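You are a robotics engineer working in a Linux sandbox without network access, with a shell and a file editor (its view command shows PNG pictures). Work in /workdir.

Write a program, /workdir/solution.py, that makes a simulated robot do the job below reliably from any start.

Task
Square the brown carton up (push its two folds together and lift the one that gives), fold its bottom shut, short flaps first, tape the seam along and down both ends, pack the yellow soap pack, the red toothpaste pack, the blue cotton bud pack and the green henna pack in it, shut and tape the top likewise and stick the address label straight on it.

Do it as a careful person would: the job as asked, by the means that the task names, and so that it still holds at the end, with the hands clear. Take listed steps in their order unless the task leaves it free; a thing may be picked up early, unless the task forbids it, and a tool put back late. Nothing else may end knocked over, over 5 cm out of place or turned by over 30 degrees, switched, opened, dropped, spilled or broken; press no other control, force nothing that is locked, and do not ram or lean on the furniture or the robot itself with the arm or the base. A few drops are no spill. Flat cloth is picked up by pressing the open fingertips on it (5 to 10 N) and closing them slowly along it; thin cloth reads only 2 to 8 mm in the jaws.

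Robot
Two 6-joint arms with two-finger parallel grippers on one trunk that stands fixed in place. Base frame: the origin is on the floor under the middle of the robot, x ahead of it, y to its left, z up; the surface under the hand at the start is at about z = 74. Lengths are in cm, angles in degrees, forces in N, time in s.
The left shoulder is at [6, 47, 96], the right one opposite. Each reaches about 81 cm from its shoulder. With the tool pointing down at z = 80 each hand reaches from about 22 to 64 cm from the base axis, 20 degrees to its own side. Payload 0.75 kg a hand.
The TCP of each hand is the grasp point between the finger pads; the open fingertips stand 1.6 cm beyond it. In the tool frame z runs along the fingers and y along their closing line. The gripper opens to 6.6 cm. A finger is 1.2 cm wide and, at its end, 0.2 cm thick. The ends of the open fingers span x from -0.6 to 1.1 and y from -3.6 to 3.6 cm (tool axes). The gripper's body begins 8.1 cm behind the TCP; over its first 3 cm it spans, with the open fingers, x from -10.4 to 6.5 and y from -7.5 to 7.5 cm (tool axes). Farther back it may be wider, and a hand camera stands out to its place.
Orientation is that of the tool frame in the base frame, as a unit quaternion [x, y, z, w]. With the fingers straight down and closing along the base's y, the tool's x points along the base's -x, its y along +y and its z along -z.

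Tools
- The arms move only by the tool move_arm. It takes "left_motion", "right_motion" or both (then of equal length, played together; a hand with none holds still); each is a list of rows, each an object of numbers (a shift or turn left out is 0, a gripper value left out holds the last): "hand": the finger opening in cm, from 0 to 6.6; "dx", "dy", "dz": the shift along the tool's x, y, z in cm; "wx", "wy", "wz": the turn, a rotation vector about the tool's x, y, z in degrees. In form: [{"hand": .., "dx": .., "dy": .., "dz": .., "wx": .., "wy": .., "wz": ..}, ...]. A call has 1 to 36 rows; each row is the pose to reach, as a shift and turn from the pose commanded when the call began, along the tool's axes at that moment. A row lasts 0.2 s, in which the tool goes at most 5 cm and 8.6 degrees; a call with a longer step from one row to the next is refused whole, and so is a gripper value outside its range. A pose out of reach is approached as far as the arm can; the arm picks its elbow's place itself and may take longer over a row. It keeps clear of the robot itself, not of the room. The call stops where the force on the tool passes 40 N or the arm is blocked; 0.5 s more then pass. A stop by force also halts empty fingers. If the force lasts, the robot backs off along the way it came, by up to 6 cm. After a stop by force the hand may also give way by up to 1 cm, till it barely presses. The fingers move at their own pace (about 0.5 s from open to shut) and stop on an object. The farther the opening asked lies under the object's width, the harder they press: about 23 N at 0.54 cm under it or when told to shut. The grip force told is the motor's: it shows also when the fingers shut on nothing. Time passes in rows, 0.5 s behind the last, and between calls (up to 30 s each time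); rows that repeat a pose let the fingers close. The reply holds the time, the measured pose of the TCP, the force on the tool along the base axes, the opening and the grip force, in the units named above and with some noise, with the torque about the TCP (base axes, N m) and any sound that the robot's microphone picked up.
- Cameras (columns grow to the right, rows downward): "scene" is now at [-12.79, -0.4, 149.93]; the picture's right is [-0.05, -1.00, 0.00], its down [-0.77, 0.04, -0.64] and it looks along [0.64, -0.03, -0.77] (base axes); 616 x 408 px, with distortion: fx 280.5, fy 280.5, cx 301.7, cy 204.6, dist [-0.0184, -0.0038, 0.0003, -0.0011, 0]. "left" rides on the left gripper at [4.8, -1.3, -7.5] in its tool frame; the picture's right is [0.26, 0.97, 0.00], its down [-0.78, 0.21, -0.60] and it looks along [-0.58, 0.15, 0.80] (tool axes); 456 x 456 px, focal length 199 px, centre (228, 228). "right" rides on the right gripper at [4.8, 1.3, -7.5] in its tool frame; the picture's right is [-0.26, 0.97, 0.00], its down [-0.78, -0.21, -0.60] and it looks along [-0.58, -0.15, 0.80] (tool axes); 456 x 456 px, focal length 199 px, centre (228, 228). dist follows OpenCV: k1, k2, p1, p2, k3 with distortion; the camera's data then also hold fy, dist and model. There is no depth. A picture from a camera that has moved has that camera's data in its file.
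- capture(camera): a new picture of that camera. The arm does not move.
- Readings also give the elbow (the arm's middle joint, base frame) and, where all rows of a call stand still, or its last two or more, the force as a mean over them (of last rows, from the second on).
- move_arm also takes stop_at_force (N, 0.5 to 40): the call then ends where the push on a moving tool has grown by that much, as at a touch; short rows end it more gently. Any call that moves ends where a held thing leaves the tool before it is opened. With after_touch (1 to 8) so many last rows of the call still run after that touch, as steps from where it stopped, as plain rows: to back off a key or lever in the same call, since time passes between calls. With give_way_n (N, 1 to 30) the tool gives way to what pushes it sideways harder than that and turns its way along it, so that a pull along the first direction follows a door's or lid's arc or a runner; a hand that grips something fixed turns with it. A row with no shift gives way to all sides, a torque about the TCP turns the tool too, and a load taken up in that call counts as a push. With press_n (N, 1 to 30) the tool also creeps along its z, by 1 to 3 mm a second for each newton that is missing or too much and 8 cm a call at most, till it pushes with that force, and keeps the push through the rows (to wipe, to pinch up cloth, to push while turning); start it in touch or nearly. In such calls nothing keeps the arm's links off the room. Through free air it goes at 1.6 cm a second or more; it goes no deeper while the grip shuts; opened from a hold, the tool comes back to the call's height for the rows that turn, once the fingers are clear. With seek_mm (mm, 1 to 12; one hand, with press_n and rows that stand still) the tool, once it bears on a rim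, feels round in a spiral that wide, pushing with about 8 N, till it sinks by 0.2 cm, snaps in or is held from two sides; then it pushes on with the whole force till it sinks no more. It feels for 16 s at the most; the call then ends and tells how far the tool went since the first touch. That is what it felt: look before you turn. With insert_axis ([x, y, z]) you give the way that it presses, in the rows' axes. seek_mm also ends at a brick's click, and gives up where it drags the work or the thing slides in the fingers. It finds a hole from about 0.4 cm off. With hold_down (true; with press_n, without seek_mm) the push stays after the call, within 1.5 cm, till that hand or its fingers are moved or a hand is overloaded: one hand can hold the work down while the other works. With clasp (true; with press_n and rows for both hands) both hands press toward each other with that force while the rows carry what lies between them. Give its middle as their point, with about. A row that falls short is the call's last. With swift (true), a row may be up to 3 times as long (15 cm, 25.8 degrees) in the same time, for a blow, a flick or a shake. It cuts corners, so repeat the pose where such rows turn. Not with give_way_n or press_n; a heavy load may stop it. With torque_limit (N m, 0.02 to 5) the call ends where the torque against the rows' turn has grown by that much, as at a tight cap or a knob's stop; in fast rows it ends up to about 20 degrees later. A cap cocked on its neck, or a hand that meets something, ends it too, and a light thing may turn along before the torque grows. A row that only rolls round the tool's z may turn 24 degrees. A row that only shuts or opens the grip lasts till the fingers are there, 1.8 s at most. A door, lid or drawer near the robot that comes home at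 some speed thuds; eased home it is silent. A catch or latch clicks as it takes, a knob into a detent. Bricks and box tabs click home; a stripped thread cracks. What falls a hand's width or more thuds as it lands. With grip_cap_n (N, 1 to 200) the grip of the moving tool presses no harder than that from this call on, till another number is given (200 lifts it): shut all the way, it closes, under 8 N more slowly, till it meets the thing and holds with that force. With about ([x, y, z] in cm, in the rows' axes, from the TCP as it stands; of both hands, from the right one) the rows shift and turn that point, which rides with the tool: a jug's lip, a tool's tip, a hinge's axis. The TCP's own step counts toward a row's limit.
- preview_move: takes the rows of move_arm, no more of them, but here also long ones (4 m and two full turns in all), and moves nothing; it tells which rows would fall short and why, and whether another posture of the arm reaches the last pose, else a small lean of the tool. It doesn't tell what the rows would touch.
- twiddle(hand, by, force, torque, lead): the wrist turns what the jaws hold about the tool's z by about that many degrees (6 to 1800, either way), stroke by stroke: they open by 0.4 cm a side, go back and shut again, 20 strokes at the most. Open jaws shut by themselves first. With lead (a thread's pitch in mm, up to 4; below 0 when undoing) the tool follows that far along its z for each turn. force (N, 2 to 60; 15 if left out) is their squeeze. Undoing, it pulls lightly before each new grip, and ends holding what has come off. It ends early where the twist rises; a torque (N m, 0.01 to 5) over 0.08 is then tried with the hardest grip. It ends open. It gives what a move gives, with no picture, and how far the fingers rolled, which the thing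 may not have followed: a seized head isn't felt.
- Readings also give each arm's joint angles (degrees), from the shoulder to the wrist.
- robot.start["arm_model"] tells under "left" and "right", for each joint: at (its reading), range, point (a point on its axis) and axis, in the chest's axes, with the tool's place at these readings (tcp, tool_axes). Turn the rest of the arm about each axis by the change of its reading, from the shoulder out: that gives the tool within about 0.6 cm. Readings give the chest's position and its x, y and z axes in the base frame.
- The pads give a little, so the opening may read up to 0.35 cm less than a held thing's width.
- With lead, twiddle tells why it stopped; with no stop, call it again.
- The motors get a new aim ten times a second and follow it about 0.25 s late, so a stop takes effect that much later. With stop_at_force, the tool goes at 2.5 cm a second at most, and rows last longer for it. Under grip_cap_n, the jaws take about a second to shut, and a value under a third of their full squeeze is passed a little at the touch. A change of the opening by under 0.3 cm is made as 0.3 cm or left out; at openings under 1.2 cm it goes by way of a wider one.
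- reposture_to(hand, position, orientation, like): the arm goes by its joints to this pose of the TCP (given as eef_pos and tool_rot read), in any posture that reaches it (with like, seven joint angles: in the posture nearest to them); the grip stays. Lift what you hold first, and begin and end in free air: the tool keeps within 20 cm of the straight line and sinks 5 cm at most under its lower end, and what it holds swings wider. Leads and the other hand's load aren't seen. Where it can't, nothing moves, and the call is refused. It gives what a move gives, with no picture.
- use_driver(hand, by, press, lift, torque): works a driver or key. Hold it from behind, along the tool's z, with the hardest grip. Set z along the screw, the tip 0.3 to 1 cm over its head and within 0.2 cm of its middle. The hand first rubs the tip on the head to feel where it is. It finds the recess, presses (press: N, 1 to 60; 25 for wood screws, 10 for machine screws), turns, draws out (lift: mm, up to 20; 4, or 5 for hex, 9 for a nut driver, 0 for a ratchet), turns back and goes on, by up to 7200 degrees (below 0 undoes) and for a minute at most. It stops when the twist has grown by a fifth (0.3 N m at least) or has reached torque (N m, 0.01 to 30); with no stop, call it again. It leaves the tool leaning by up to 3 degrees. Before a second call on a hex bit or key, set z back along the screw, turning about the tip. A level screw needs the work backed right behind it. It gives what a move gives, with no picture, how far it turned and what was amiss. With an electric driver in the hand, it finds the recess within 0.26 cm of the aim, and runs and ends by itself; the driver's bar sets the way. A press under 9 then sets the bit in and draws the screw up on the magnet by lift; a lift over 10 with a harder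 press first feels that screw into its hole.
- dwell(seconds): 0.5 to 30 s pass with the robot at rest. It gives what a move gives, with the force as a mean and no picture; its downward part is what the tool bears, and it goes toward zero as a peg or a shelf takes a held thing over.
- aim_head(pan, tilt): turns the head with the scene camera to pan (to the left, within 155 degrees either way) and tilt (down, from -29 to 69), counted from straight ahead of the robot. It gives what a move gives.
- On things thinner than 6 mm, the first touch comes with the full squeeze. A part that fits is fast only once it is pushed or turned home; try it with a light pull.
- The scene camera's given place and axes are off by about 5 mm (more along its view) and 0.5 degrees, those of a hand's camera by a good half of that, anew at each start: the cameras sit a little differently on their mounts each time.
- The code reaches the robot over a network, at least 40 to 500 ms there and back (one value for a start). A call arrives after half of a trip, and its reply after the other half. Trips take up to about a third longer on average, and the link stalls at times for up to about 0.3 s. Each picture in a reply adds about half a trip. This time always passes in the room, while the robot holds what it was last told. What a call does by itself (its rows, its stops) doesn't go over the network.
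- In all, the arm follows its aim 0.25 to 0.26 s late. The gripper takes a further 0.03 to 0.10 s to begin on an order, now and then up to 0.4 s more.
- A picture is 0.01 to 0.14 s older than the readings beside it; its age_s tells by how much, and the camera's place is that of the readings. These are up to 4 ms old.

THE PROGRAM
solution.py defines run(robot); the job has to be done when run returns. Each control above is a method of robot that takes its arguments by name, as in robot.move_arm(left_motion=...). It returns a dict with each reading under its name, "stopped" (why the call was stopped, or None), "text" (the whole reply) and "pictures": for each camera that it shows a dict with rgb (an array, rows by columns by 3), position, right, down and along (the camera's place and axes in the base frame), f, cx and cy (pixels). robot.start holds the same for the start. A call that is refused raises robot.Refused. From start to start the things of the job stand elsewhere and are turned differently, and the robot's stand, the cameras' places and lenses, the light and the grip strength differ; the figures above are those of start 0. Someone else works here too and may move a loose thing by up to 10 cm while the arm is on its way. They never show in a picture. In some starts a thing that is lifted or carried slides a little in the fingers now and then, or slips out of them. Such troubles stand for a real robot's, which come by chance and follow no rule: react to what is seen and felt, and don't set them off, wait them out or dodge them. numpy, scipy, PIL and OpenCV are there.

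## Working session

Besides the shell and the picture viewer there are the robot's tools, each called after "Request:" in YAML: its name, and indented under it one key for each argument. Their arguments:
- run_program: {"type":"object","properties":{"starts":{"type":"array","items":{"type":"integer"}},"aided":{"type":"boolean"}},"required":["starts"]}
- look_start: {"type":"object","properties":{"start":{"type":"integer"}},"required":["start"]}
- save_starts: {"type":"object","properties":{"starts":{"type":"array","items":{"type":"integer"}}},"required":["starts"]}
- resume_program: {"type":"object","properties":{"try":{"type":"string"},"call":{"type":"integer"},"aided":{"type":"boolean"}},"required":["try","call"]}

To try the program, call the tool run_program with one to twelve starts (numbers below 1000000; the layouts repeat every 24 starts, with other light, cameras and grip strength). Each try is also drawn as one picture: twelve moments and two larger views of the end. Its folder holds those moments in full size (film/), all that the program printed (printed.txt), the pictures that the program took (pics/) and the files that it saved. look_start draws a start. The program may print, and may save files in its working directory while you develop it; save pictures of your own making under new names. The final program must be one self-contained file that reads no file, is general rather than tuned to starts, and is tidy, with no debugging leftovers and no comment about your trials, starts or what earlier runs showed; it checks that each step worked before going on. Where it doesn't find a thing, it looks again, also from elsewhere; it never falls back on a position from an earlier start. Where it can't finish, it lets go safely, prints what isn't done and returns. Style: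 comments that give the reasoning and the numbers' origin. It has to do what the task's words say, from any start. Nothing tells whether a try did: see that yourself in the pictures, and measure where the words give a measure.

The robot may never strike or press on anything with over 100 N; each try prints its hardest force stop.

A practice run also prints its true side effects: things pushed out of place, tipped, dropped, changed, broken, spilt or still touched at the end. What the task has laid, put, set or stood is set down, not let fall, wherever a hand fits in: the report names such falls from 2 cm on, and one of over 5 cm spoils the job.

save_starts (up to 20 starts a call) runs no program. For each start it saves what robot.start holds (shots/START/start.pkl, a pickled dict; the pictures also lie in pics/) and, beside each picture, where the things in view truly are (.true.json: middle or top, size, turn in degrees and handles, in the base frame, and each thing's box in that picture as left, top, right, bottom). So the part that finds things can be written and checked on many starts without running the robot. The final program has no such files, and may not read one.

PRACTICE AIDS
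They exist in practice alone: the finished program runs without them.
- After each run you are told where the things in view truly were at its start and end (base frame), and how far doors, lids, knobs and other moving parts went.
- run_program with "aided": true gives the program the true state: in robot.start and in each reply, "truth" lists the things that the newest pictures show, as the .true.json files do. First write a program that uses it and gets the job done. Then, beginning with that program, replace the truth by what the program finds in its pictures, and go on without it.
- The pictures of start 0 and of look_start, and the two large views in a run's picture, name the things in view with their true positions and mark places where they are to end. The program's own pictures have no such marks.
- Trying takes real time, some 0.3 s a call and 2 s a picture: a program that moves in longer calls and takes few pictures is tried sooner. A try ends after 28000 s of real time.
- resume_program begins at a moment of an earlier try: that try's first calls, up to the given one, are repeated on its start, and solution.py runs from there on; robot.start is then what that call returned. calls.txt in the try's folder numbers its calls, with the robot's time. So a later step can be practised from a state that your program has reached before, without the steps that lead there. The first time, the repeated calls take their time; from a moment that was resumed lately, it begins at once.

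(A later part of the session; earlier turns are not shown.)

Request:
run_program:
  starts: [0,2,3,4,5,6,7,8]
  aided: true

```text
start 0: the program ran to its end; ended at 337 s after 150 calls; force stops 6, the hardest at 47 N; side effects: none; picture: runs/069_start0/film.png
truly, at the start (base frame, cm): brown carton middle [39.5, 2.9, 74.2], turned -87.0 degrees; yellow soap pack middle [30.3, 21.8, 76.4], turned 0.0 degrees; brown carton inside top [35.3, 2.7, 81.8], turned -87.0 degrees; red toothpaste pack middle [32.6, 30.8, 76.4], turned 0.0 degrees; blue cotton bud pack middle [47.8, 30.8, 76.6], turned 0.0 degrees; green henna pack middle [45.3, 21.8, 76.5], turned 0.0 degrees; address label middle [41.5, -48.3, 82.3], turned -94.0 degrees; beige parts board middle [38.8, 25.8, 74.4], turned -90.0 degrees; brown carton back bottom flap middle [31.6, -12.5, 75.1], turned to 0.0 degrees (shut 90.0, open 0.0); brown carton left wall middle [39.4, 6.4, 74.8], turned to 2.0 degrees (shut 90.0, open 0.0); brown carton front bottom flap middle [30.9, 2.5, 74.2], turned to 0.0 degrees (shut 90.0, open 0.0); brown carton left bottom flap middle [31.1, 6.0, 74.8], turned to 0.0 degrees (shut 90.0, open 0.0); brown carton left top flap middle [47.6, 6.8, 74.8], turned to 0.0 degrees (shut 90.0, open 0.0); brown carton back wall middle [40.2, -12.0, 75.1], turned to 178.0 degrees (shut 90.0, open 0.0); brown carton front top flap middle [48.2, 3.3, 74.2], turned to 0.0 degrees (shut 90.0, open 0.0); brown carton back top flap middle [48.9, -11.6, 75.1], turned to 0.0 degrees (shut 90.0, open 0.0)
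truly, at the end (base frame, cm): yellow soap pack middle [30.3, 21.8, 76.4], turned 0.0 degrees; brown carton inside top [30.8, -1.2, 81.8], turned -90.0 degrees; red toothpaste pack middle [32.6, 30.8, 76.4], turned 0.0 degrees; blue cotton bud pack middle [47.8, 30.8, 76.6], turned 0.0 degrees; green henna pack middle [45.3, 21.8, 76.5], turned 0.0 degrees; address label middle [41.4, -48.5, 82.3], turned -93.0 degrees; label feeder middle [44.0, -48.6, 78.5], turned -93.0 degrees; red tape gun middle [38.6, -34.5, 77.7], turned -3.0 degrees; black parts board middle [38.3, -41.3, 74.4], turned -93.0 degrees; yellow t-shirt middle [61.9, 46.2, 77.4], its own corners (two of the hem, then the upper outer ends) [[57.9, 44.0, 74.5], [61.6, 43.8, 74.6], [68.2, 38.3, 74.5], [61.7, 52.3, 77.8]], the middle of its top edge [66.5, 48.5, 74.6], 19% lying open; white wash tub middle [61.8, 45.0, 78.0], turned -90.0 degrees; beige parts board middle [38.8, 25.8, 74.4], turned -90.0 degrees; brown carton back top flap middle [43.6, -16.3, 75.1], turned to 0.0 degrees (shut 90.0, open 0.0); brown carton back wall middle [35.0, -16.2, 75.1], turned to 178.0 degrees (shut 90.0, open 0.0); brown carton back bottom flap middle [26.3, -16.2, 75.1], turned to 0.0 degrees (shut 90.0, open 0.0)
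truly, parts that move: brown carton back bottom flap turns from 90 (shut) to 0 (open) degrees: 0 at the start, 0 to 0 on the way, 0 at the end; brown carton left wall turns from 90 (shut) to 0 (open) degrees: 2 at the start, 2 to 2.2 on the way, 2 at the end; brown carton front bottom flap turns from 90 (shut) to 0 (open) degrees: 0 at the start, 0 to 0.1 on the way, 0.1 at the end; brown carton left bottom flap turns from 90 (shut) to 0 (open) degrees: 0 at the start, 0 to 0 on the way, 0 at the end; brown carton left top flap turns from 90 (shut) to 0 (open) degrees: 0 at the start, 0 to 0 on the way, 0 at the end; brown carton back wall turns from 90 (shut) to 0 (open) degrees: 178 at the start, 177.8 to 178 on the way, 178 at the end; brown carton front top flap turns from 90 (shut) to 0 (open) degrees: 0 at the start, 0 to 0.1 on the way, 0.1 at the end; brown carton back top flap turns from 90 (shut) to 0 (open) degrees: 0 at the start, 0 to 0 on the way, 0 at the end
#0@0 cal 0.81 #1@44 squaring the carton up: stopped in row 4 (right hand): the force on the tool passed its limit at 41 N (the readings are from after the stop); the commanded pose is now the measured one
squaring the carton up: stopped in row 3 (right hand): the force on the tool passed its limit at 42 N (the readings are from after the stop); the commanded pose is now the measured one
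squaring the carton up: stopped in row 3 (right hand): the force on the tool passed its limit at 47 N (the readings are from after the stop); the commanded pose is now the measured one
squaring the carton up: stopped in row 3 (right hand): the force on the tool passed its limit at 44 N (the readings are from after the stop); the commanded pose is now the measured one
squaring the carton up: stopped in row 4 (right hand): the force on the tool passed its limit at 43 N (the readings are from after the stop); the commanded pose is now the measured one
squaring the carton up: stopped in row 4 (right hand): the force on the tool passed its limit at 46 N (the readings are from after the stop); the commanded pose is now the measured one
FAILED squaring the carton up did not work

start 2: the program ran to its end; ended at 271 s after 142 calls; force stops 5, the hardest at 43 N; side effects: none; picture: runs/069_start2/film.png
truly, at the start (base frame, cm): brown carton middle [42.7, 1.5, 74.2], turned -90.0 degrees; yellow soap pack middle [35.3, 21.8, 76.4], turned 0.0 degrees; brown carton inside top [38.5, 1.5, 81.8], turned -90.0 degrees; red toothpaste pack middle [37.6, 30.8, 76.4], turned 0.0 degrees; blue cotton bud pack middle [52.8, 30.8, 76.6], turned 0.0 degrees; green henna pack middle [50.3, 21.8, 76.5], turned 0.0 degrees; address label middle [47.3, -48.0, 82.3], turned -90.0 degrees; beige parts board middle [43.8, 25.8, 74.4], turned -90.0 degrees; brown carton back bottom flap middle [34.1, -13.5, 75.1], turned to 0.0 degrees (shut 90.0, open 0.0); brown carton back wall middle [42.7, -13.5, 75.1], turned to 178.0 degrees (shut 90.0, open 0.0); brown carton front bottom flap middle [34.1, 1.5, 74.2], turned to 0.0 degrees (shut 90.0, open 0.0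); brown carton left bottom flap middle [34.5, 5.0, 74.8], turned to 0.0 degrees (shut 90.0, open 0.0); brown carton left wall middle [42.7, 5.0, 74.8], turned to 2.0 degrees (shut 90.0, open 0.0); brown carton back top flap middle [51.4, -13.5, 75.1], turned to 0.0 degrees (shut 90.0, open 0.0); brown carton front top flap middle [51.4, 1.5, 74.2], turned to 0.0 degrees (shut 90.0, open 0.0); brown carton left top flap middle [51.0, 5.0, 74.8], turned to 0.0 degrees (shut 90.0, open 0.0)
truly, at the end (base frame, cm): yellow soap pack middle [35.3, 22.1, 76.4], turned -2.0 degrees; brown carton inside top [29.5, -0.4, 81.8], turned -86.0 degrees; red toothpaste pack middle [37.6, 30.8, 76.4], turned 0.0 degrees; blue cotton bud pack middle [52.8, 30.8, 76.6], turned 0.0 degrees; green henna pack middle [50.3, 21.8, 76.5], turned 0.0 degrees; address label middle [47.3, -48.0, 82.3], turned -90.0 degrees; label feeder middle [49.9, -48.0, 78.5], turned -90.0 degrees; red tape gun middle [43.8, -34.1, 77.7], turned 0.0 degrees; black parts board middle [43.9, -41.0, 74.4], turned -90.0 degrees; beige parts board middle [43.8, 25.8, 74.4], turned -90.0 degrees; yellow t-shirt middle [66.9, 46.2, 77.4], its own corners (two of the hem, then the upper outer ends) [[62.9, 44.0, 74.5], [66.6, 43.8, 74.6], [73.2, 38.3, 74.5], [66.7, 52.3, 77.8]], the middle of its top edge [71.5, 48.5, 74.6], 19% lying open; white wash tub middle [66.8, 45.0, 78.0], turned -90.0 degrees; brown carton right top flap middle [43.0, -18.1, 74.4], turned to 0.0 degrees (shut 90.0, open 0.0); brown carton back wall middle [34.6, -15.1, 75.1], turned to 178.0 degrees (shut 90.0, open 0.0); brown carton back top flap middle [43.2, -14.6, 75.1], turned to 0.3 degrees (shut 90.0, open 0.0); brown carton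 back bottom flap middle [26.0, -15.6, 75.1], turned to 0.3 degrees (shut 90.0, open 0.0)
truly, parts that move: brown carton back bottom flap turns from 90 (shut) to 0 (open) degrees: 0 at the start, 0 to 0.3 on the way, 0.3 at the end; brown carton back wall turns from 90 (shut) to 0 (open) degrees: 178 at the start, 177.9 to 178 on the way, 178 at the end; brown carton front bottom flap turns from 90 (shut) to 0 (open) degrees: 0 at the start, 0 to 0.1 on the way, 0.1 at the end; brown carton left bottom flap turns from 90 (shut) to 0 (open) degrees: 0 at the start, 0 to 0.1 on the way, 0.1 at the end; brown carton left wall turns from 90 (shut) to 0 (open) degrees: 2 at the start, 2 to 2.1 on the way, 2 at the end; brown carton back top flap turns from 90 (shut) to 0 (open) degrees: 0 at the start, 0 to 0.3 on the way, 0.3 at the end; brown carton front top flap turns from 90 (shut) to 0 (open) degrees: 0 at the start, 0 to 0.2 on the way, 0.1 at the end; brown carton left top flap turns from 90 (shut) to 0 (open) degrees: 0 at the start, 0 to 0.1 on the way, 0.1 at the end
#0@0 cal 0.86 #1@44 squaring the carton up: stopped in row 5 (right hand): the arm was blocked (hand on something outside); the commanded pose is now the measured one
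squaring the carton up: stopped in row 4 (right hand): the force on the tool passed its limit at 43 N (the readings are from after the stop); the commanded pose is now the measured one
squaring the carton up: stopped in row 4 (right hand): the force on the tool passed its limit at 42 N (the readings are from after the stop); the commanded pose is now the measured one
squaring the carton up: stopped in row 4 (right hand): the force on the tool passed its limit at 43 N (the readings are from after the stop); the commanded pose is now the measured one
squaring the carton up: stopped in row 3 (right hand): the force on the tool passed its limit at 40 N (the readings are from after the stop); the commanded pose is now the measured one
squaring the carton up: stopped in row 3 (right hand): the force on the tool passed its limit at 41 N (the readings are from after the stop); the commanded pose is now the measured one
FAILED squaring the carton up did not work

start 3: the program ran to its end; ended at 715 s after 340 calls; force stops 3, the hardest at 46 N; side effects: none; picture: runs/069_start3/film.png
truly, at the start (base frame, cm): brown carton middle [43.7, 5.0, 74.2], turned -81.0 degrees; yellow soap pack middle [43.1, 26.2, 76.4], turned 0.0 degrees; brown carton inside top [39.6, 4.3, 81.8], turned -81.0 degrees; red toothpaste pack middle [45.4, 35.1, 76.4], turned 0.0 degrees; blue cotton bud pack middle [60.6, 35.1, 76.6], turned 0.0 degrees; green henna pack middle [58.1, 26.1, 76.5], turned 0.0 degrees; address label middle [55.0, -48.0, 82.3], turned -93.0 degrees; brown carton back bottom flap middle [37.6, -11.2, 75.1], turned to 0.0 degrees (shut 90.0, open 0.0); brown carton back wall middle [46.1, -9.8, 75.1], turned to 178.0 degrees (shut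 90.0, open 0.0); brown carton front bottom flap middle [35.2, 3.6, 74.2], turned to 0.0 degrees (shut 90.0, open 0.0); brown carton left bottom flap middle [35.0, 7.2, 74.8], turned to 0.0 degrees (shut 90.0, open 0.0); brown carton left wall middle [43.1, 8.5, 74.8], turned to 2.0 degrees (shut 90.0, open 0.0); beige parts board middle [51.6, 30.1, 74.4], turned -90.0 degrees; brown carton left top flap middle [51.3, 9.8, 74.8], turned to 0.0 degrees (shut 90.0, open 0.0); brown carton back top flap middle [54.6, -8.4, 75.1], turned to 0.0 degrees (shut 90.0, open 0.0); red tape gun middle [52.1, -34.0, 77.7], turned -3.0 degrees
truly, at the end (base frame, cm): brown carton middle [37.9, -3.3, 89.5], turned -17.0 degrees; yellow soap pack middle [43.0, 26.4, 76.4], turned -3.0 degrees; brown carton inside top [39.2, 0.7, 81.9], turned -17.0 degrees; red toothpaste pack middle [45.4, 35.1, 76.4], turned 0.0 degrees; blue cotton bud pack middle [60.6, 35.1, 76.6], turned 0.0 degrees; green henna pack middle [58.1, 26.1, 76.5], turned 0.0 degrees; address label middle [55.0, -48.0, 82.3], turned -93.0 degrees; label feeder middle [57.6, -48.1, 78.5], turned -93.0 degrees; black parts board middle [51.8, -40.8, 74.4], turned -93.0 degrees; red tape gun middle [52.6, -33.4, 77.7], turned -2.0 degrees; beige parts board middle [51.6, 30.1, 74.4], turned -90.0 degrees; brown carton front top flap middle [35.4, -11.6, 89.6], turned to -1.1 degrees (shut 90.0, open 0.0); yellow t-shirt middle [71.9, 51.2, 77.4], its own corners (two of the hem, then the upper outer ends) [[67.9, 49.0, 74.5], [71.6, 48.8, 74.6], [78.2, 43.3, 74.5], [71.7, 57.3, 77.8]], the middle of its top edge [76.5, 53.5, 74.6], 19% lying open; white wash tub middle [71.8, 50.0, 78.0], turned -90.0 degrees
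truly, parts that move: brown carton back bottom flap turns from 90 (shut) to 0 (open) degrees: 0 at the start, 0 to 91.5 on the way, 91 at the end; brown carton back wall turns from 90 (shut) to 0 (open) degrees: 178 at the start, 45 to 178 on the way, 89.8 at the end; brown carton front bottom flap turns from 90 (shut) to 0 (open) degrees: 0 at the start, 0 to 91.4 on the way, 91.1 at the end; brown carton left bottom flap turns from 90 (shut) to 0 (open) degrees: 0 at the start, 0 to 172 on the way, 102.7 at the end; brown carton left wall turns from 90 (shut) to 0 (open) degrees: 2 at the start, 2 to 135 on the way, 90.2 at the end; brown carton left top flap turns from 90 (shut) to 0 (open) degrees: 0 at the start, -0.4 to 0 on the way, -0.3 at the end; brown carton back top flap turns from 90 (shut) to 0 (open) degrees: 0 at the start, -1.4 to 30.8 on the way, 11.8 at the end; brown carton front top flap turns from 90 (shut) to 0 (open) degrees: 0 at the start, -1.9 to 10.9 on the way, -1.1 at the end
#0@0 cal 0.85 #1@44 #2@90 #3@105 #4@135 tail ############. 1 #5@189 turning the carton over: stopped in row 6 (left hand): the force on the tool passed its limit at 40 N (the readings are from after the stop); the commanded pose is now the measured one
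   bot 37.4,-3.0 y-18 c92 f79/79/89/95 TRUE upr 37.3,-3.1 y-18 c90 f79/0/0/-1 t0
   upr 37.3,-2.9 y-21 c90 f0/0/0/0 TRUE bot 37.4,-3.1 y-20 c90 f0/106/0/91 t1
#6@225    upr 40.9,0.3 y13 c85 f-5/9/56/-8 TRUE lyi 40.6,3.3 y9 c90 f0/0/0/0 t180
   still_there True TRUE lyi 40.7,3.3 y9 c90 f0/0/0/0
spreading the flaps: stopped in row 21 (left hand): the force on the tool passed its limit at 45 N (the readings are from after the stop); the commanded pose is now the measured one
   upr 40.6,0.7 y11 c85 f-5/10/52/-9 TRUE lyi 40.4,3.6 y8 c90 f0/0/0/0 t180
   still_there True TRUE lyi 40.4,3.6 y8 c90 f0/0/0/0
spreading the flaps: stopped in row 21 (left hand): the force on the tool passed its limit at 46 N (the readings are from after the stop); the commanded pose is now the measured one
   upr 40.4,0.4 y13 c85 f-6/10/57/-9 TRUE lyi 40.1,3.3 y9 c90 f0/0/0/0 t180
packing the soap: spreading the flaps did not work
   upr 40.3,0.7 y10 c86 f-6/10/68/-10 TRUE lyi 40.1,3.3 y9 c90 f0/0/0/0 t180
   still_there True TRUE lyi 40.1,3.3 y9 c90 f0/0/0/0
   upr 38.1,-6.0 y-9 c87 f-6/10/-5/-7 TRUE lyi 38.9,-2.6 y-10 c90 f0/0/0/0 t180
   still_there True TRUE lyi 38.9,-2.6 y-10 c90 f0/0/0/0
   upr 36.7,-6.2 y-15 c89 f-6/10/-5/-7 TRUE lyi 37.7,-2.7 y-15 c90 f0/0/0/0 t180
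   still_there True TRUE lyi 37.7,-2.7 y-15 c90 f0/0/0/0
   upr 37.0,-6.8 y-10 c88 f-6/10/-5/-7 TRUE lyi 37.9,-3.4 y-11 c90 f0/0/0/0 t180
packing the soap: moving the carton did not work
   upr 37.0,-6.8 y-10 c88 f-6/10/-5/-7 TRUE lyi 37.9,-3.4 y-11 c90 f0/0/0/0 t180
   still_there True TRUE lyi 37.9,-3.4 y-11 c90 f0/0/0/0
   upr 36.4,-6.8 y-12 c87 f-6/10/-5/-7 TRUE lyi 37.5,-3.4 y-13 c90 f0/0/0/0 t180
   still_there True TRUE lyi 37.5,-3.4 y-13 c90 f0/0/0/0
   upr 36.2,-6.6 y-15 c87 f-6/10/-5/-7 TRUE lyi 37.3,-3.1 y-15 c90 f0/0/0/0 t180
   still_there True TRUE lyi 37.3,-3.1 y-15 c90 f0/0/0/0
   upr 36.6,-6.7 y-17 c89 f-6/10/-5/-7 TRUE lyi 37.9,-3.3 y-17 c90 f0/0/0/0 t180
packing the soap: moving the carton did not work
   upr 36.6,-6.5 y-18 c91 f-5/9/-3/-9 TRUE lyi 37.9,-3.3 y-17 c90 f0/0/0/0 t180
FAILED packing the soap did not work

start 4: the program ran to its end; ended at 1188 s after 534 calls; force stops 2, the hardest at 40 N; side effects: none; picture: runs/069_start4/film.png
truly, at the start (base frame, cm): yellow soap pack middle [41.5, 26.0, 76.4], turned -2.0 degrees; brown carton inside top [43.0, 6.0, 81.8], turned -102.0 degrees; red toothpaste pack middle [44.0, 35.0, 76.4], turned -2.0 degrees; blue cotton bud pack middle [59.2, 34.6, 76.6], turned -2.0 degrees; green henna pack middle [56.5, 25.6, 76.5], turned -2.0 degrees; address label middle [56.2, -45.8, 82.3], turned -82.0 degrees; brown carton back bottom flap middle [35.6, -7.8, 75.1], turned to 0.0 degrees (shut 90.0, open 0.0); brown carton back wall middle [44.1, -9.6, 75.1], turned to 178.0 degrees (shut 90.0, open 0.0); brown carton front bottom flap middle [38.7, 6.9, 74.2], turned to 0.0 degrees (shut 90.0, open 0.0); brown carton left bottom flap middle [39.7, 10.2, 74.8],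 turned to 0.0 degrees (shut 90.0, open 0.0); brown carton back top flap middle [52.6, -11.3, 75.1], turned to 0.0 degrees (shut 90.0, open 0.0); brown carton left wall middle [47.8, 8.6, 74.8], turned to 2.0 degrees (shut 90.0, open 0.0); brown carton front top flap middle [55.6, 3.4, 74.2], turned to 0.0 degrees (shut 90.0, open 0.0); brown carton left top flap middle [55.9, 6.9, 74.8], turned to 0.0 degrees (shut 90.0, open 0.0); beige parts board middle [50.1, 29.8, 74.4], turned -92.0 degrees; red tape gun middle [50.7, -32.6, 77.7], turned 8.0 degrees
truly, at the end (base frame, cm): brown carton middle [42.2, -15.5, 79.0], turned 179.0 degrees; yellow soap pack middle [39.8, -4.2, 76.2], turned -3.0 degrees; red toothpaste pack middle [39.5, -11.2, 76.3], turned -3.0 degrees; blue cotton bud pack middle [40.6, -3.2, 79.6], turned -5.0 degrees; green henna pack middle [38.9, -11.2, 79.6], turned -3.0 degrees; address label middle [42.8, -10.9, 84.0], turned -90.0 degrees; red tape gun middle [51.2, -33.1, 77.7], turned 7.0 degrees; black parts board middle [51.7, -39.3, 74.4], turned -82.0 degrees; label feeder middle [58.8, -45.4, 78.5], turned -82.0 degrees; brown carton front top flap middle [42.3, -11.7, 83.8], turned to 90.3 degrees (shut 90.0, open 0.0); beige parts board middle [50.1, 29.8, 74.4], turned -92.0 degrees; brown carton right top flap middle [34.8, -7.7, 83.4], turned to 90.0 degrees (shut 90.0, open 0.0); brown carton left top flap middle [49.6, -8.0, 82.7], turned to 101.5 degrees (shut 90.0, open 0.0); brown carton front bottom flap middle [42.3, -11.7, 74.2], turned to 90.0 degrees (shut 90.0, open 0.0); brown carton back top flap middle [42.0, -4.0, 83.8], turned to 90.2 degrees (shut 90.0, open 0.0); brown carton right wall middle [30.9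, -7.7, 79.0], turned to 88.5 degrees (shut 90.0, open 0.0)
truly, parts that move: brown carton back bottom flap turns from 90 (shut) to 0 (open) degrees: 0 at the start, 0 to 91 on the way, 90 at the end; brown carton back wall turns from 90 (shut) to 0 (open) degrees: 178 at the start, 45 to 178 on the way, 91.5 at the end; brown carton front bottom flap turns from 90 (shut) to 0 (open) degrees: 0 at the start, 0 to 90.9 on the way, 90 at the end; brown carton left bottom flap turns from 90 (shut) to 0 (open) degrees: 0 at the start, 0 to 170.8 on the way, 89.7 at the end; brown carton back top flap turns from 90 (shut) to 0 (open) degrees: 0 at the start, -102.3 to 90.6 on the way, 90.2 at the end; brown carton left wall turns from 90 (shut) to 0 (open) degrees: 2 at the start, 2 to 135 on the way, 88.5 at the end; brown carton front top flap turns from 90 (shut) to 0 (open) degrees: 0 at the start, -99.7 to 91.1 on the way, 90.3 at the end; brown carton left top flap turns from 90 (shut) to 0 (open) degrees: 0 at the start, 0 to 169.2 on the way, 101.5 at the end
#0@0 cal 0.87    blue cott off [ 1.5  0.7 -0. ] 9
#1@44 #2@88 #3@103 #4@123 tail ############. 1 #5@179 #6@195 #7@310 folding the long flaps: stopped in row 18 (right hand): the force on the tool passed its limit at 40 N (the readings are from after the stop); the commanded pose is now the measured one
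folding the long flaps: stopped in row 22 (left hand): the force on the tool passed its limit at 40 N (the readings are from after the stop); the commanded pose is now the measured one
folding the long flaps: left hand out of reach, approached as far as the arm can
   upr 28.9,-1.3 y-2 c92 f27/24/-26/-14 TRUE upr 29.5,-1.1 y-1 c90 f27/20/-24/-15 t14
taping: folding the long flaps did not work
   upr 28.9,-1.3 y-2 c92 f26/24/-26/-14 TRUE upr 29.5,-1.1 y-1 c90 f26/24/-24/-15 t14
moving the carton: left hand out of reach, approached as far as the arm can
   upr 28.9,-1.3 y-2 c92 f26/24/-26/-14 TRUE upr 29.5,-1.1 y-1 c90 f26/24/-24/-15 t14
tail ############# 1 #8@493    upr 42.0,-7.8 y-1 c94 f90/90/90/90 TRUE upr 42.1,-7.8 y-0 c90 f90/102/90/90 t0
#9@508 label [ 0.8 -3.5 -1. ]
DONE

start 5: the program ran to its end; ended at 1020 s after 500 calls; force stops 1, the hardest at 40 N; side effects: none; picture: runs/069_start5/film.png
truly, at the start (base frame, cm): brown carton middle [45.8, 5.7, 74.2], turned -76.0 degrees; yellow soap pack middle [42.7, 26.1, 76.4], turned 0.0 degrees; brown carton inside top [41.8, 4.7, 81.8], turned -76.0 degrees; red toothpaste pack middle [45.1, 35.1, 76.4], turned 0.0 degrees; blue cotton bud pack middle [60.3, 35.0, 76.6], turned 0.0 degrees; green henna pack middle [57.7, 26.0, 76.5], turned 0.0 degrees; address label middle [55.3, -46.7, 82.3], turned -85.0 degrees; brown carton back bottom flap middle [41.1, -11.0, 75.1], turned to 0.0 degrees (shut 90.0, open 0.0); brown carton front bottom flap middle [37.5, 3.6, 74.2], turned to 0.0 degrees (shut 90.0, open 0.0); brown carton left bottom flap middle [37.0, 7.1, 74.8], turned to 0.0 degrees (shut 90.0, open 0.0); brown carton back wall middle [49.5, -8.9, 75.1], turned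 to 178.0 degrees (shut 90.0, open 0.0); brown carton left wall middle [45.0, 9.1, 74.8], turned to 2.0 degrees (shut 90.0, open 0.0); brown carton back top flap middle [57.8, -6.8, 75.1], turned to 0.0 degrees (shut 90.0, open 0.0); brown carton front top flap middle [54.2, 7.8, 74.2], turned to 0.0 degrees (shut 90.0, open 0.0); brown carton left top flap middle [53.0, 11.1, 74.8], turned to 0.0 degrees (shut 90.0, open 0.0); beige parts board middle [51.3, 30.0, 74.4], turned -90.0 degrees
truly, at the end (base frame, cm): brown carton middle [42.1, -4.9, 79.0], turned 140.0 degrees; yellow soap pack middle [47.3, 4.7, 76.2], turned -44.0 degrees; red toothpaste pack middle [43.3, -0.3, 76.3], turned -41.0 degrees; blue cotton bud pack middle [48.5, 5.0, 79.6], turned -42.0 degrees; green henna pack middle [43.8, -0.3, 79.6], turned -41.0 degrees; address label middle [55.3, -46.7, 82.3], turned -85.0 degrees; label feeder middle [57.9, -46.5, 78.5], turned -85.0 degrees; red tape gun middle [50.6, -33.5, 77.7], turned 4.0 degrees; black parts board middle [51.2, -40.1, 74.4], turned -85.0 degrees; beige parts board middle [51.3, 30.0, 74.4], turned -90.0 degrees; yellow t-shirt middle [71.9, 51.2, 77.4], its own corners (two of the hem, then the upper outer ends) [[67.9, 49.0, 74.5], [71.6, 48.8, 74.6], [78.2, 43.3, 74.5], [71.7, 57.3, 77.8]], the middle of its top edge [76.5, 53.5, 74.6], 19% lying open; white wash tub middle [71.8, 50.0, 78.0], turned -90.0 degrees; brown carton front top flap middle [41.5, -5.7, 87.5], turned to -14.1 degrees (shut 90.0, open 0.0); brown carton back top flap middle [52.5, 7.2, 87.6], turned to -9.1 degrees (shut 90.0, open 0.0); brown carton right top flap middle [41.0, 5.9, 85.3], turned to 61.0 degrees (shut 90.0, open 0.0)
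truly, parts that move: brown carton back bottom flap turns from 90 (shut) to 0 (open) degrees: 0 at the start, -0.1 to 91.4 on the way, 90 at the end; brown carton front bottom flap turns from 90 (shut) to 0 (open) degrees: 0 at the start, 0 to 91.1 on the way, 90 at the end; brown carton left bottom flap turns from 90 (shut) to 0 (open) degrees: 0 at the start, -1.1 to 170.5 on the way, 89.7 at the end; brown carton back wall turns from 90 (shut) to 0 (open) degrees: 178 at the start, 45 to 178 on the way, 89.1 at the end; brown carton left wall turns from 90 (shut) to 0 (open) degrees: 2 at the start, 2 to 135 on the way, 90.9 at the end; brown carton back top flap turns from 90 (shut) to 0 (open) degrees: 0 at the start, -105 to 7.5 on the way, -9.1 at the end; brown carton front top flap turns from 90 (shut) to 0 (open) degrees: 0 at the start, -97.6 to 1.5 on the way, -14.1 at the end; brown carton left top flap turns from 90 (shut) to 0 (open) degrees: 0 at the start, 0 to 172 on the way, 104.6 at the end
#0@0 cal 0.90 #1@44 squaring the carton up: stopped in row 5 (right hand): the arm was blocked (hand on something outside); the commanded pose is now the measured one
squaring the carton up: stopped in row 4 (right hand): the force on the tool passed its limit at 40 N (the readings are from after the stop); the commanded pose is now the measured one
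   lyi 43.8,-10.6 y-86 c29 f0/0/0/0 TRUE lyi 43.4,-9.8 y-86 c18 f0/0/0/0 t9
#2@121 #3@136 #4@148 tail ############. 1 #5@204 #6@220 #7@324 folding the long flaps: stopped in row 17 (left hand): the arm was blocked; the commanded pose is now the measured one
taping: folding the long flaps did not work
moving the carton: right hand out of reach, approached as far as the arm can
moving the carton: right hand out of reach, approached as far as the arm can
moving the carton: right hand out of reach, approached as far as the arm can
taping: moving the carton did not work
moving the carton: right hand out of reach, approached as far as the arm can
moving the carton: right hand out of reach, approached as far as the arm can
moving the carton: right hand out of reach, approached as far as the arm can
taping: moving the carton did not work
FAILED taping did not work

start 6: the program ran to its end; ended at 258 s after 143 calls; force stops 6, the hardest at 49 N; side effects: none; picture: runs/069_start6/film.png
truly, at the start (base frame, cm): brown carton middle [42.7, 2.2, 74.2], turned -83.0 degrees; yellow soap pack middle [35.3, 21.8, 76.4], turned 0.0 degrees; brown carton inside top [38.5, 1.6, 81.8], turned -83.0 degrees; red toothpaste pack middle [37.6, 30.8, 76.4], turned 0.0 degrees; blue cotton bud pack middle [52.8, 30.8, 76.6], turned 0.0 degrees; green henna pack middle [50.3, 21.8, 76.5], turned 0.0 degrees; address label middle [46.1, -46.7, 82.3], turned -90.0 degrees; brown carton back bottom flap middle [36.0, -13.8, 75.1], turned to 0.0 degrees (shut 90.0, open 0.0); brown carton front bottom flap middle [34.1, 1.1, 74.2], turned to 0.0 degrees (shut 90.0, open 0.0); brown carton left bottom flap middle [34.1, 4.6, 74.8], turned to 0.0 degrees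 (shut 90.0, open 0.0); brown carton back wall middle [44.6, -12.7, 75.1], turned to 178.0 degrees (shut 90.0, open 0.0); beige parts board middle [43.8, 25.8, 74.4], turned -90.0 degrees; brown carton left wall middle [42.2, 5.6, 74.8], turned to 2.0 degrees (shut 90.0, open 0.0); brown carton back top flap middle [53.2, -11.6, 75.1], turned to 0.0 degrees (shut 90.0, open 0.0); brown carton front top flap middle [51.2, 3.3, 74.2], turned to 0.0 degrees (shut 90.0, open 0.0); brown carton left top flap middle [50.4, 6.7, 74.8], turned to 0.0 degrees (shut 90.0, open 0.0)
truly, at the end (base frame, cm): yellow soap pack middle [35.3, 21.8, 76.4], turned 0.0 degrees; brown carton inside top [29.3, -0.6, 81.8], turned -86.0 degrees; red toothpaste pack middle [37.6, 30.8, 76.4], turned 0.0 degrees; blue cotton bud pack middle [52.8, 30.8, 76.6], turned 0.0 degrees; green henna pack middle [50.3, 21.8, 76.5], turned 0.0 degrees; address label middle [46.2, -47.2, 82.3], turned -89.0 degrees; label feeder middle [48.8, -47.2, 78.5], turned -89.0 degrees; red tape gun middle [42.5, -33.5, 77.7], turned 2.0 degrees; black parts board middle [42.6, -40.3, 74.4], turned -89.0 degrees; beige parts board middle [43.8, 25.8, 74.4], turned -90.0 degrees; yellow t-shirt middle [66.9, 46.2, 77.4], its own corners (two of the hem, then the upper outer ends) [[62.9, 44.0, 74.5], [66.6, 43.8, 74.6], [73.2, 38.3, 74.5], [66.7, 52.3, 77.8]], the middle of its top edge [71.5, 48.5, 74.6], 19% lying open; white wash tub middle [66.8, 45.0, 78.0], turned -90.0 degrees; brown carton back wall middle [34.6, -15.3, 75.1], turned to 178.0 degrees (shut 90.0, open 0.0); brown carton back top flap middle [43.2, -14.6, 75.1], turned to 0.0 degrees (shut 90.0, open 0.0); brown carton back bottom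 flap middle [26.0, -15.9, 75.1], turned to 0.0 degrees (shut 90.0, open 0.0)
truly, parts that move: brown carton back bottom flap turns from 90 (shut) to 0 (open) degrees: 0 at the start, 0 to 0 on the way, 0 at the end; brown carton front bottom flap turns from 90 (shut) to 0 (open) degrees: 0 at the start, 0 to 0.1 on the way, 0.1 at the end; brown carton left bottom flap turns from 90 (shut) to 0 (open) degrees: 0 at the start, 0 to 0.1 on the way, 0.1 at the end; brown carton back wall turns from 90 (shut) to 0 (open) degrees: 178 at the start, 176.2 to 178 on the way, 178 at the end; brown carton left wall turns from 90 (shut) to 0 (open) degrees: 2 at the start, 2 to 3.8 on the way, 2 at the end; brown carton back top flap turns from 90 (shut) to 0 (open) degrees: 0 at the start, 0 to 0 on the way, 0 at the end; brown carton front top flap turns from 90 (shut) to 0 (open) degrees: 0 at the start, 0 to 0.1 on the way, 0.1 at the end; brown carton left top flap turns from 90 (shut) to 0 (open) degrees: 0 at the start, 0 to 0 on the way, 0 at the end
#0@0 cal 0.84 #1@44 squaring the carton up: stopped in row 5 (right hand): the force on the tool passed its limit at 40 N (the readings are from after the stop); the commanded pose is now the measured one
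squaring the carton up: stopped in row 3 (right hand): the force on the tool passed its limit at 46 N (the readings are from after the stop); the commanded pose is now the measured one
squaring the carton up: stopped in row 4 (right hand): the force on the tool passed its limit at 40 N (the readings are from after the stop); the commanded pose is now the measured one
squaring the carton up: stopped in row 4 (right hand): the force on the tool passed its limit at 49 N (the readings are from after the stop); the commanded pose is now the measured one
squaring the carton up: stopped in row 4 (right hand): the force on the tool passed its limit at 43 N (the readings are from after the stop); the commanded pose is now the measured one
squaring the carton up: stopped in row 5 (right hand): the force on the tool passed its limit at 43 N (the readings are from after the stop); the commanded pose is now the measured one
FAILED squaring the carton up did not work

start 7: the program ran to its end; ended at 1460 s after 607 calls; force stops 1, the hardest at 40 N; side effects: none; picture: runs/069_start7/film.png
truly, at the start (base frame, cm): yellow soap pack middle [35.3, 21.8, 76.4], turned 0.0 degrees; brown carton inside top [37.2, -0.7, 81.8], turned -74.0 degrees; red toothpaste pack middle [37.6, 30.8, 76.4], turned 0.0 degrees; blue cotton bud pack middle [52.8, 30.8, 76.6], turned 0.0 degrees; green henna pack middle [50.3, 21.8, 76.5], turned 0.0 degrees; address label middle [48.2, -48.1, 82.3], turned -88.0 degrees; brown carton back bottom flap middle [37.1, -16.3, 75.1], turned to 0.0 degrees (shut 90.0, open 0.0); brown carton front bottom flap middle [33.0, -1.9, 74.2], turned to 0.0 degrees (shut 90.0, open 0.0); brown carton back wall middle [45.4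, -13.9, 75.1], turned to 178.0 degrees (shut 90.0, open 0.0); brown carton left bottom flap middle [32.4, 1.6, 74.8], turned to 0.0 degrees (shut 90.0, open 0.0); brown carton left wall middle [40.3, 3.9, 74.8], turned to 2.0 degrees (shut 90.0, open 0.0); brown carton back top flap middle [53.7, -11.5, 75.1], turned to 0.0 degrees (shut 90.0, open 0.0); brown carton front top flap middle [49.6, 2.9, 74.2], turned to 0.0 degrees (shut 90.0, open 0.0); brown carton left top flap middle [48.2, 6.1, 74.8], turned to 0.0 degrees (shut 90.0, open 0.0); red tape gun middle [44.1, -34.4, 77.7], turned 2.0 degrees; beige parts board middle [43.8, 25.8, 74.4], turned -90.0 degrees
truly, at the end (base frame, cm): brown carton middle [42.6, -16.0, 79.0], turned 179.0 degrees; yellow soap pack middle [41.6, -5.0, 76.2], turned -4.0 degrees; red toothpaste pack middle [40.6, -11.5, 76.3], turned 1.0 degrees; blue cotton bud pack middle [42.3, -5.0, 79.5], turned -8.0 degrees; green henna pack middle [40.5, -11.5, 79.6], turned -1.0 degrees; address label middle [43.7, -11.8, 84.0], turned -90.0 degrees; red tape gun middle [44.8, -35.3, 77.7], turned 1.0 degrees; label feeder middle [50.8, -48.0, 78.5], turned -88.0 degrees; black parts board middle [44.4, -41.3, 74.4], turned -88.0 degrees; brown carton front top flap middle [42.7, -12.2, 83.8], turned to 90.3 degrees (shut 90.0, open 0.0); beige parts board middle [43.8, 25.8, 74.4], turned -90.0 degrees; brown carton right top flap middle [35.3, -8.2, 83.4], turned to 90.0 degrees (shut 90.0, open 0.0); brown carton left top flap middle [50.2, -8.4, 82.5], turned to 103.7 degrees (shut 90.0, open 0.0); yellow t-shirt middle [66.9, 46.2, 77.4], its own corners (two of the hem, then the upper outer ends) [[62.9, 44.0, 74.5], [66.6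, 43.8, 74.6], [73.2, 38.3, 74.5], [66.7, 52.3, 77.8]], the middle of its top edge [71.5, 48.5, 74.6], 19% lying open; brown carton front bottom flap middle [42.7, -12.2, 74.2], turned to 90.0 degrees (shut 90.0, open 0.0); white wash tub middle [66.8, 45.0, 78.0], turned -90.0 degrees
truly, parts that move: brown carton back bottom flap turns from 90 (shut) to 0 (open) degrees: 0 at the start, -2.5 to 91.4 on the way, 90 at the end; brown carton front bottom flap turns from 90 (shut) to 0 (open) degrees: 0 at the start, 0 to 91.2 on the way, 90 at the end; brown carton back wall turns from 90 (shut) to 0 (open) degrees: 178 at the start, 45 to 178 on the way, 90.3 at the end; brown carton left bottom flap turns from 90 (shut) to 0 (open) degrees: 0 at the start, -0.1 to 172 on the way, 89.7 at the end; brown carton left wall turns from 90 (shut) to 0 (open) degrees: 2 at the start, 2 to 135 on the way, 89.7 at the end; brown carton back top flap turns from 90 (shut) to 0 (open) degrees: 0 at the start, -101.4 to 90.6 on the way, 90.2 at the end; brown carton front top flap turns from 90 (shut) to 0 (open) degrees: 0 at the start, -98.6 to 91.3 on the way, 90.3 at the end; brown carton left top flap turns from 90 (shut) to 0 (open) degrees: 0 at the start, -0.2 to 172 on the way, 103.7 at the end
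#0@0 cal 0.85 #1@79 squaring the carton up: stopped in row 5 (right hand): the arm was blocked (hand on something outside); the commanded pose is now the measured one
squaring the carton up: stopped in row 5 (right hand): the arm was blocked (hand on something outside); the commanded pose is now the measured one
squaring the carton up: stopped in row 5 (right hand): the arm was blocked (hand on something outside); the commanded pose is now the measured one
#2@201 #3@216 #4@231 tail ###########.. 1 #5@285 #6@301 #7@405 folding the long flaps: stopped in row 20 (right hand): the force on the tool passed its limit at 40 N (the readings are from after the stop); the commanded pose is now the measured one
folding the long flaps: stopped in row 20 (left hand): the arm was blocked (hand on something outside); the commanded pose is now the measured one
folding the long flaps: left hand out of reach, approached as far as the arm can
taping: folding the long flaps did not work
tail #######...... 1 #8@566 #9@581 label [ 1.  -3.8  0.5]
DONE

start 8: the program ran to its end; ended at 1000 s after 423 calls; force stops 0; side effects: none; picture: runs/069_start8/film.png
truly, at the start (base frame, cm): brown carton middle [46.0, 2.0, 74.2], turned -93.0 degrees; yellow soap pack middle [35.3, 21.8, 76.4], turned 0.0 degrees; brown carton inside top [41.8, 2.2, 81.8], turned -93.0 degrees; red toothpaste pack middle [37.6, 30.8, 76.4], turned 0.0 degrees; blue cotton bud pack middle [52.8, 30.8, 76.6], turned 0.0 degrees; green henna pack middle [50.3, 21.8, 76.5], turned 0.0 degrees; address label middle [46.4, -48.4, 82.3], turned -90.0 degrees; brown carton back bottom flap middle [36.7, -12.6, 75.1], turned to 0.0 degrees (shut 90.0, open 0.0); beige parts board middle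 [43.8, 25.8, 74.4], turned -90.0 degrees; brown carton back wall middle [45.3, -13.0, 75.1], turned to 178.0 degrees (shut 90.0, open 0.0); brown carton front bottom flap middle [37.4, 2.4, 74.2], turned to 0.0 degrees (shut 90.0, open 0.0); brown carton left bottom flap middle [37.9, 5.9, 74.8], turned to 0.0 degrees (shut 90.0, open 0.0); brown carton left wall middle [46.1, 5.5, 74.8], turned to 2.0 degrees (shut 90.0, open 0.0); yellow t-shirt middle [66.9, 46.2, 77.4], its own corners (two of the hem, then the upper outer ends) [[62.9, 44.0, 74.5], [66.6, 43.8, 74.6], [73.2, 38.3, 74.5], [66.7, 52.3, 77.8]], the middle of its top edge [71.5, 48.5, 74.6], 19% lying open; brown carton back top flap middle [53.9, -13.4, 75.1], turned to 0.0 degrees (shut 90.0, open 0.0); white wash tub middle [66.8, 45.0, 78.0], turned -90.0 degrees
truly, at the end (base frame, cm): brown carton middle [42.4, -15.5, 79.0], turned 179.0 degrees; yellow soap pack middle [40.8, -4.6, 76.2], turned -9.0 degrees; red toothpaste pack middle [40.5, -11.3, 76.3], turned -2.0 degrees; blue cotton bud pack middle [41.2, -3.3, 79.6], turned -7.0 degrees; green henna pack middle [40.7, -11.2, 79.6], turned -2.0 degrees; address label middle [42.8, -11.2, 84.0], turned -90.0 degrees; red tape gun middle [43.7, -34.3, 77.7], turned 0.0 degrees; label feeder middle [49.0, -48.4, 78.5], turned -90.0 degrees; black parts board middle [42.8, -41.4, 74.4], turned -90.0 degrees; brown carton front top flap middle [42.5, -11.7, 83.8], turned to 90.3 degrees (shut 90.0, open 0.0); brown carton right top flap middle [35.2, -7.6, 83.4], turned to 90.0 degrees (shut 90.0, open 0.0); beige parts board middle [43.8, 25.8, 74.4], turned -90.0 degrees; brown carton left top flap middle [50.0, -8.0, 82.6], turned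 to 102.5 degrees (shut 90.0, open 0.0); brown carton front bottom flap middle [42.5, -11.7, 74.2], turned to 90.0 degrees (shut 90.0, open 0.0); yellow t-shirt middle [66.9, 46.2, 77.4], its own corners (two of the hem, then the upper outer ends) [[62.9, 44.0, 74.5], [66.6, 43.8, 74.6], [73.2, 38.3, 74.5], [66.7, 52.3, 77.8]], the middle of its top edge [71.5, 48.5, 74.6], 19% lying open; white wash tub middle [66.8, 45.0, 78.0], turned -90.0 degrees
truly, parts that move: brown carton back bottom flap turns from 90 (shut) to 0 (open) degrees: 0 at the start, 0 to 91.3 on the way, 90 at the end; brown carton back wall turns from 90 (shut) to 0 (open) degrees: 178 at the start, 45 to 178 on the way, 90.4 at the end; brown carton front bottom flap turns from 90 (shut) to 0 (open) degrees: 0 at the start, 0 to 91.1 on the way, 90 at the end; brown carton left bottom flap turns from 90 (shut) to 0 (open) degrees: 0 at the start, 0 to 172 on the way, 89.7 at the end; brown carton left wall turns from 90 (shut) to 0 (open) degrees: 2 at the start, 2 to 135 on the way, 89.6 at the end; brown carton back top flap turns from 90 (shut) to 0 (open) degrees: 0 at the start, -100.5 to 90.4 on the way, 90.2 at the end; brown carton left top flap turns from 90 (shut) to 0 (open) degrees: 0 at the start, 0 to 171 on the way, 102.5 at the end; brown carton front top flap turns from 90 (shut) to 0 (open) degrees: 0 at the start, -98.3 to 91.3 on the way, 90.3 at the end
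#0@0 cal 0.87 #1@44 #2@88 #3@103 #4@118 tail ############. 1 #5@171 #6@187 #7@292 tail ############# 1 #8@382 #9@397 label [ 0.1 -3.7 -0.1]
DONE
```

```bash
cd /workdir; python3 lg.py 69_0 52 64 ; echo; python3 lg.py 69_6 52 64; echo; python3 lg.py 69_8 52 68; grep -n "def lift_fold" src/job.py
```

```text
52 lift_fol:266  l[32.1 12.3 79.5]e[ 0.  -0.4  0.3]o0.5 r[ 32.3 -26.8  79.5]e[0.1 0.8 0.1]o1.5
53 still_th:-102 scene
54 lift_fol:268  l[31.8 12.6 74.5]e[-0.3  0.  -0.1]o0.5 r[ 31.9 -27.6  75.1]e[-0.3 -0.   0.2]o1.5
55 lift_fol:270  l[31.9 11.9 74.4]e[-0.2  0.1  0.1]o0.5
56 lift_fol:272  STOP 4 (right hand): the force on the tool passed  l[31.9 11.8 74.5]e[0. 0. 0.]o0.5 r[ 32.2 -27.3  75.1]e[0. 0. 0.]o1.5
57 withdraw:158  l[31.8 11.8 74.5]e[-0.1 -0.1  0. ]o0.5 r[ 32.2 -27.4  75.2]e[-0.  -0.1  0.1]o1.5
58 withdraw:164  l[31.8 11.1 75.1]e[-0.  -0.7  0.6]o2.9
59 withdraw:166  l[31.4 17.8 99.1]e[-0.4  0.1 -0.5]o3.0
60 withdraw:167  l[ 40.   45.8 102.2]e[-0.5 -0.2 -0.3]o3.0
61 withdraw:164  r[ 32.2 -27.5  75.4]e[-0.1 -0.1  0.1]o3.0
62 withdraw:166  r[ 31.9 -34.2  99.1]e[-0.4 -0.9 -0.4]o3.0
63 withdraw:167  r[ 40.1 -46.8 102.5]e[-0.3 -0.7  0. ]o3.0
64 carton:-113 scene

52 lift_fol:266  l[32.1 13.4 79.2]e[ 0.   0.2 -0. ]o0.4 r[ 32.4 -26.1  79.5]e[-0.2  0.9  0.1]o1.5
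53 still_th:-102 scene
54 lift_fol:268  l[31.9 13.2 74.3]e[-0.1 -0.  -0.3]o0.4 r[ 32.4 -26.9  75.1]e[-0.1  0.1  0.2]o1.5
55 lift_fol:270  l[32.4 11.9 74.4]e[ 0.3 -0.5  0.1]o0.4
56 lift_fol:272  STOP 5 (right hand): the force on the tool passed  l[32.5 11.9 74.4]e[0. 0. 0.]o0.5 r[ 32.6 -26.7  75. ]e[0. 0. 0.]o1.5
57 withdraw:158  l[32.8 11.2 74.8]e[ 0.3 -0.6  0.4]o0.4 r[ 32.6 -26.9  75.1]e[ 0.  -0.2  0.1]o1.5
58 withdraw:164  l[33.  10.5 75.2]e[ 0.2 -0.7  0.4]o3.0
59 withdraw:166  l[32.4 17.3 99.7]e[-0.3  0.   0.1]o3.0
60 withdraw:167  l[ 40.5  46.  102.3]e[ 0.   0.1 -0.2]o3.0
61 withdraw:164  r[ 32.9 -27.   75.4]e[ 0.1 -0.1  0.2]o3.0
62 withdraw:166  r[ 32.7 -33.7  99.5]e[-0.1 -0.9 -0. ]o3.0
63 withdraw:167  r[ 40.3 -46.9 102.6]e[-0.2 -0.8  0.2]o3.0
64 carton:-113 scene

52 lift_fol:266  l[33.2 13.5 79.4]e[0.4 0.1 0.2]o0.4 r[ 32.1 -26.4  79.6]e[0.  0.4 0.2]o1.5
53 still_th:-102 scene
54 lift_fol:268  l[32.9 13.5 74.3]e[ 0.   0.1 -0.3]o0.4 r[ 31.5 -26.7  74.9]e[-0.5  0.1  0. ]o1.5
55 lift_fol:270  l[33.2 12.8 74.1]e[ 0.3  0.2 -0.2]o0.4
56 lift_fol:272  l[33.2 12.8 74.1]e[ 2.2  2.  -0.3]o0.2 r[ 32.  -25.3  74.7]e[ 0.8 -1.4 -0.1]o1.3
57 lift_fol:279  l[33.2 12.8 74.1]e[ 1.8  2.  -0.3]o0.3 r[ 32.  -25.2  75.7]e[ 0.7 -2.  -0.5]o1.3
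58 lift_fol:279  l[33.2 12.8 74.1]e[ 1.7  1.8 -0.2]o0.3 r[ 32.1 -25.1  76.9]e[ 0.7 -1.8 -0.4]o1.3
59 lift_fol:279  l[33.2 12.8 74. ]e[ 1.2  1.2 -0.1]o0.2 r[ 32.2 -24.8  78.3]e[ 0.5 -1.4 -0.4]o1.4
60 lift_fol:279  l[33.2 12.8 74. ]e[0.8 0.6 0.1]o0.2 r[ 32.2 -24.1  80.5]e[ 0.3 -1.  -0.4]o1.4
61 lift_fol:279  l[33.2 12.8 74. ]e[0.7 0.4 0.2]o0.2 r[ 32.5 -22.2  83.4]e[ 0.5 -1.1 -0.2]o1.4
62 lift_fol:279  l[33.2 12.9 74. ]e[0.5 0.3 0.2]o0.1 r[ 33.2 -19.   86.1]e[ 1.2 -1.7  0.3]o1.4
63 lift_fol:279  l[33.2 12.9 74. ]e[0.5 0.3 0.2]o0.0 r[ 33.2 -14.5  88.4]e[ 1.2 -0.6  1.1]o1.5
64 lift_fol:281 dwell
65 lift_fol:282  l[33.2 12.7 74.1]e[-0.  -0.1  0.1]o0.4 r[ 31.7 -23.2  87. ]e[-0.1 -0.2 -0.2]o1.5
66 lift_fol:283  l[33.4 16.9 87.6]e[ 0.2  0.1 -0.5]o0.4 r[ 31.9 -26.1  95.1]e[ 0.1 -0.2 -0.1]o1.5
67 lift_fol:285  l[ 40.5  45.6 102.2]e[ 0.1 -0.3 -0.3]o0.4 r[ 40.5 -46.6 102.1]e[ 0.  -0.6 -0.4]o1.5
68 carton:-113 scene C[34.6, 1.0, 74.2]y-92t0
255:    def lift_fold(self, attempt):
```

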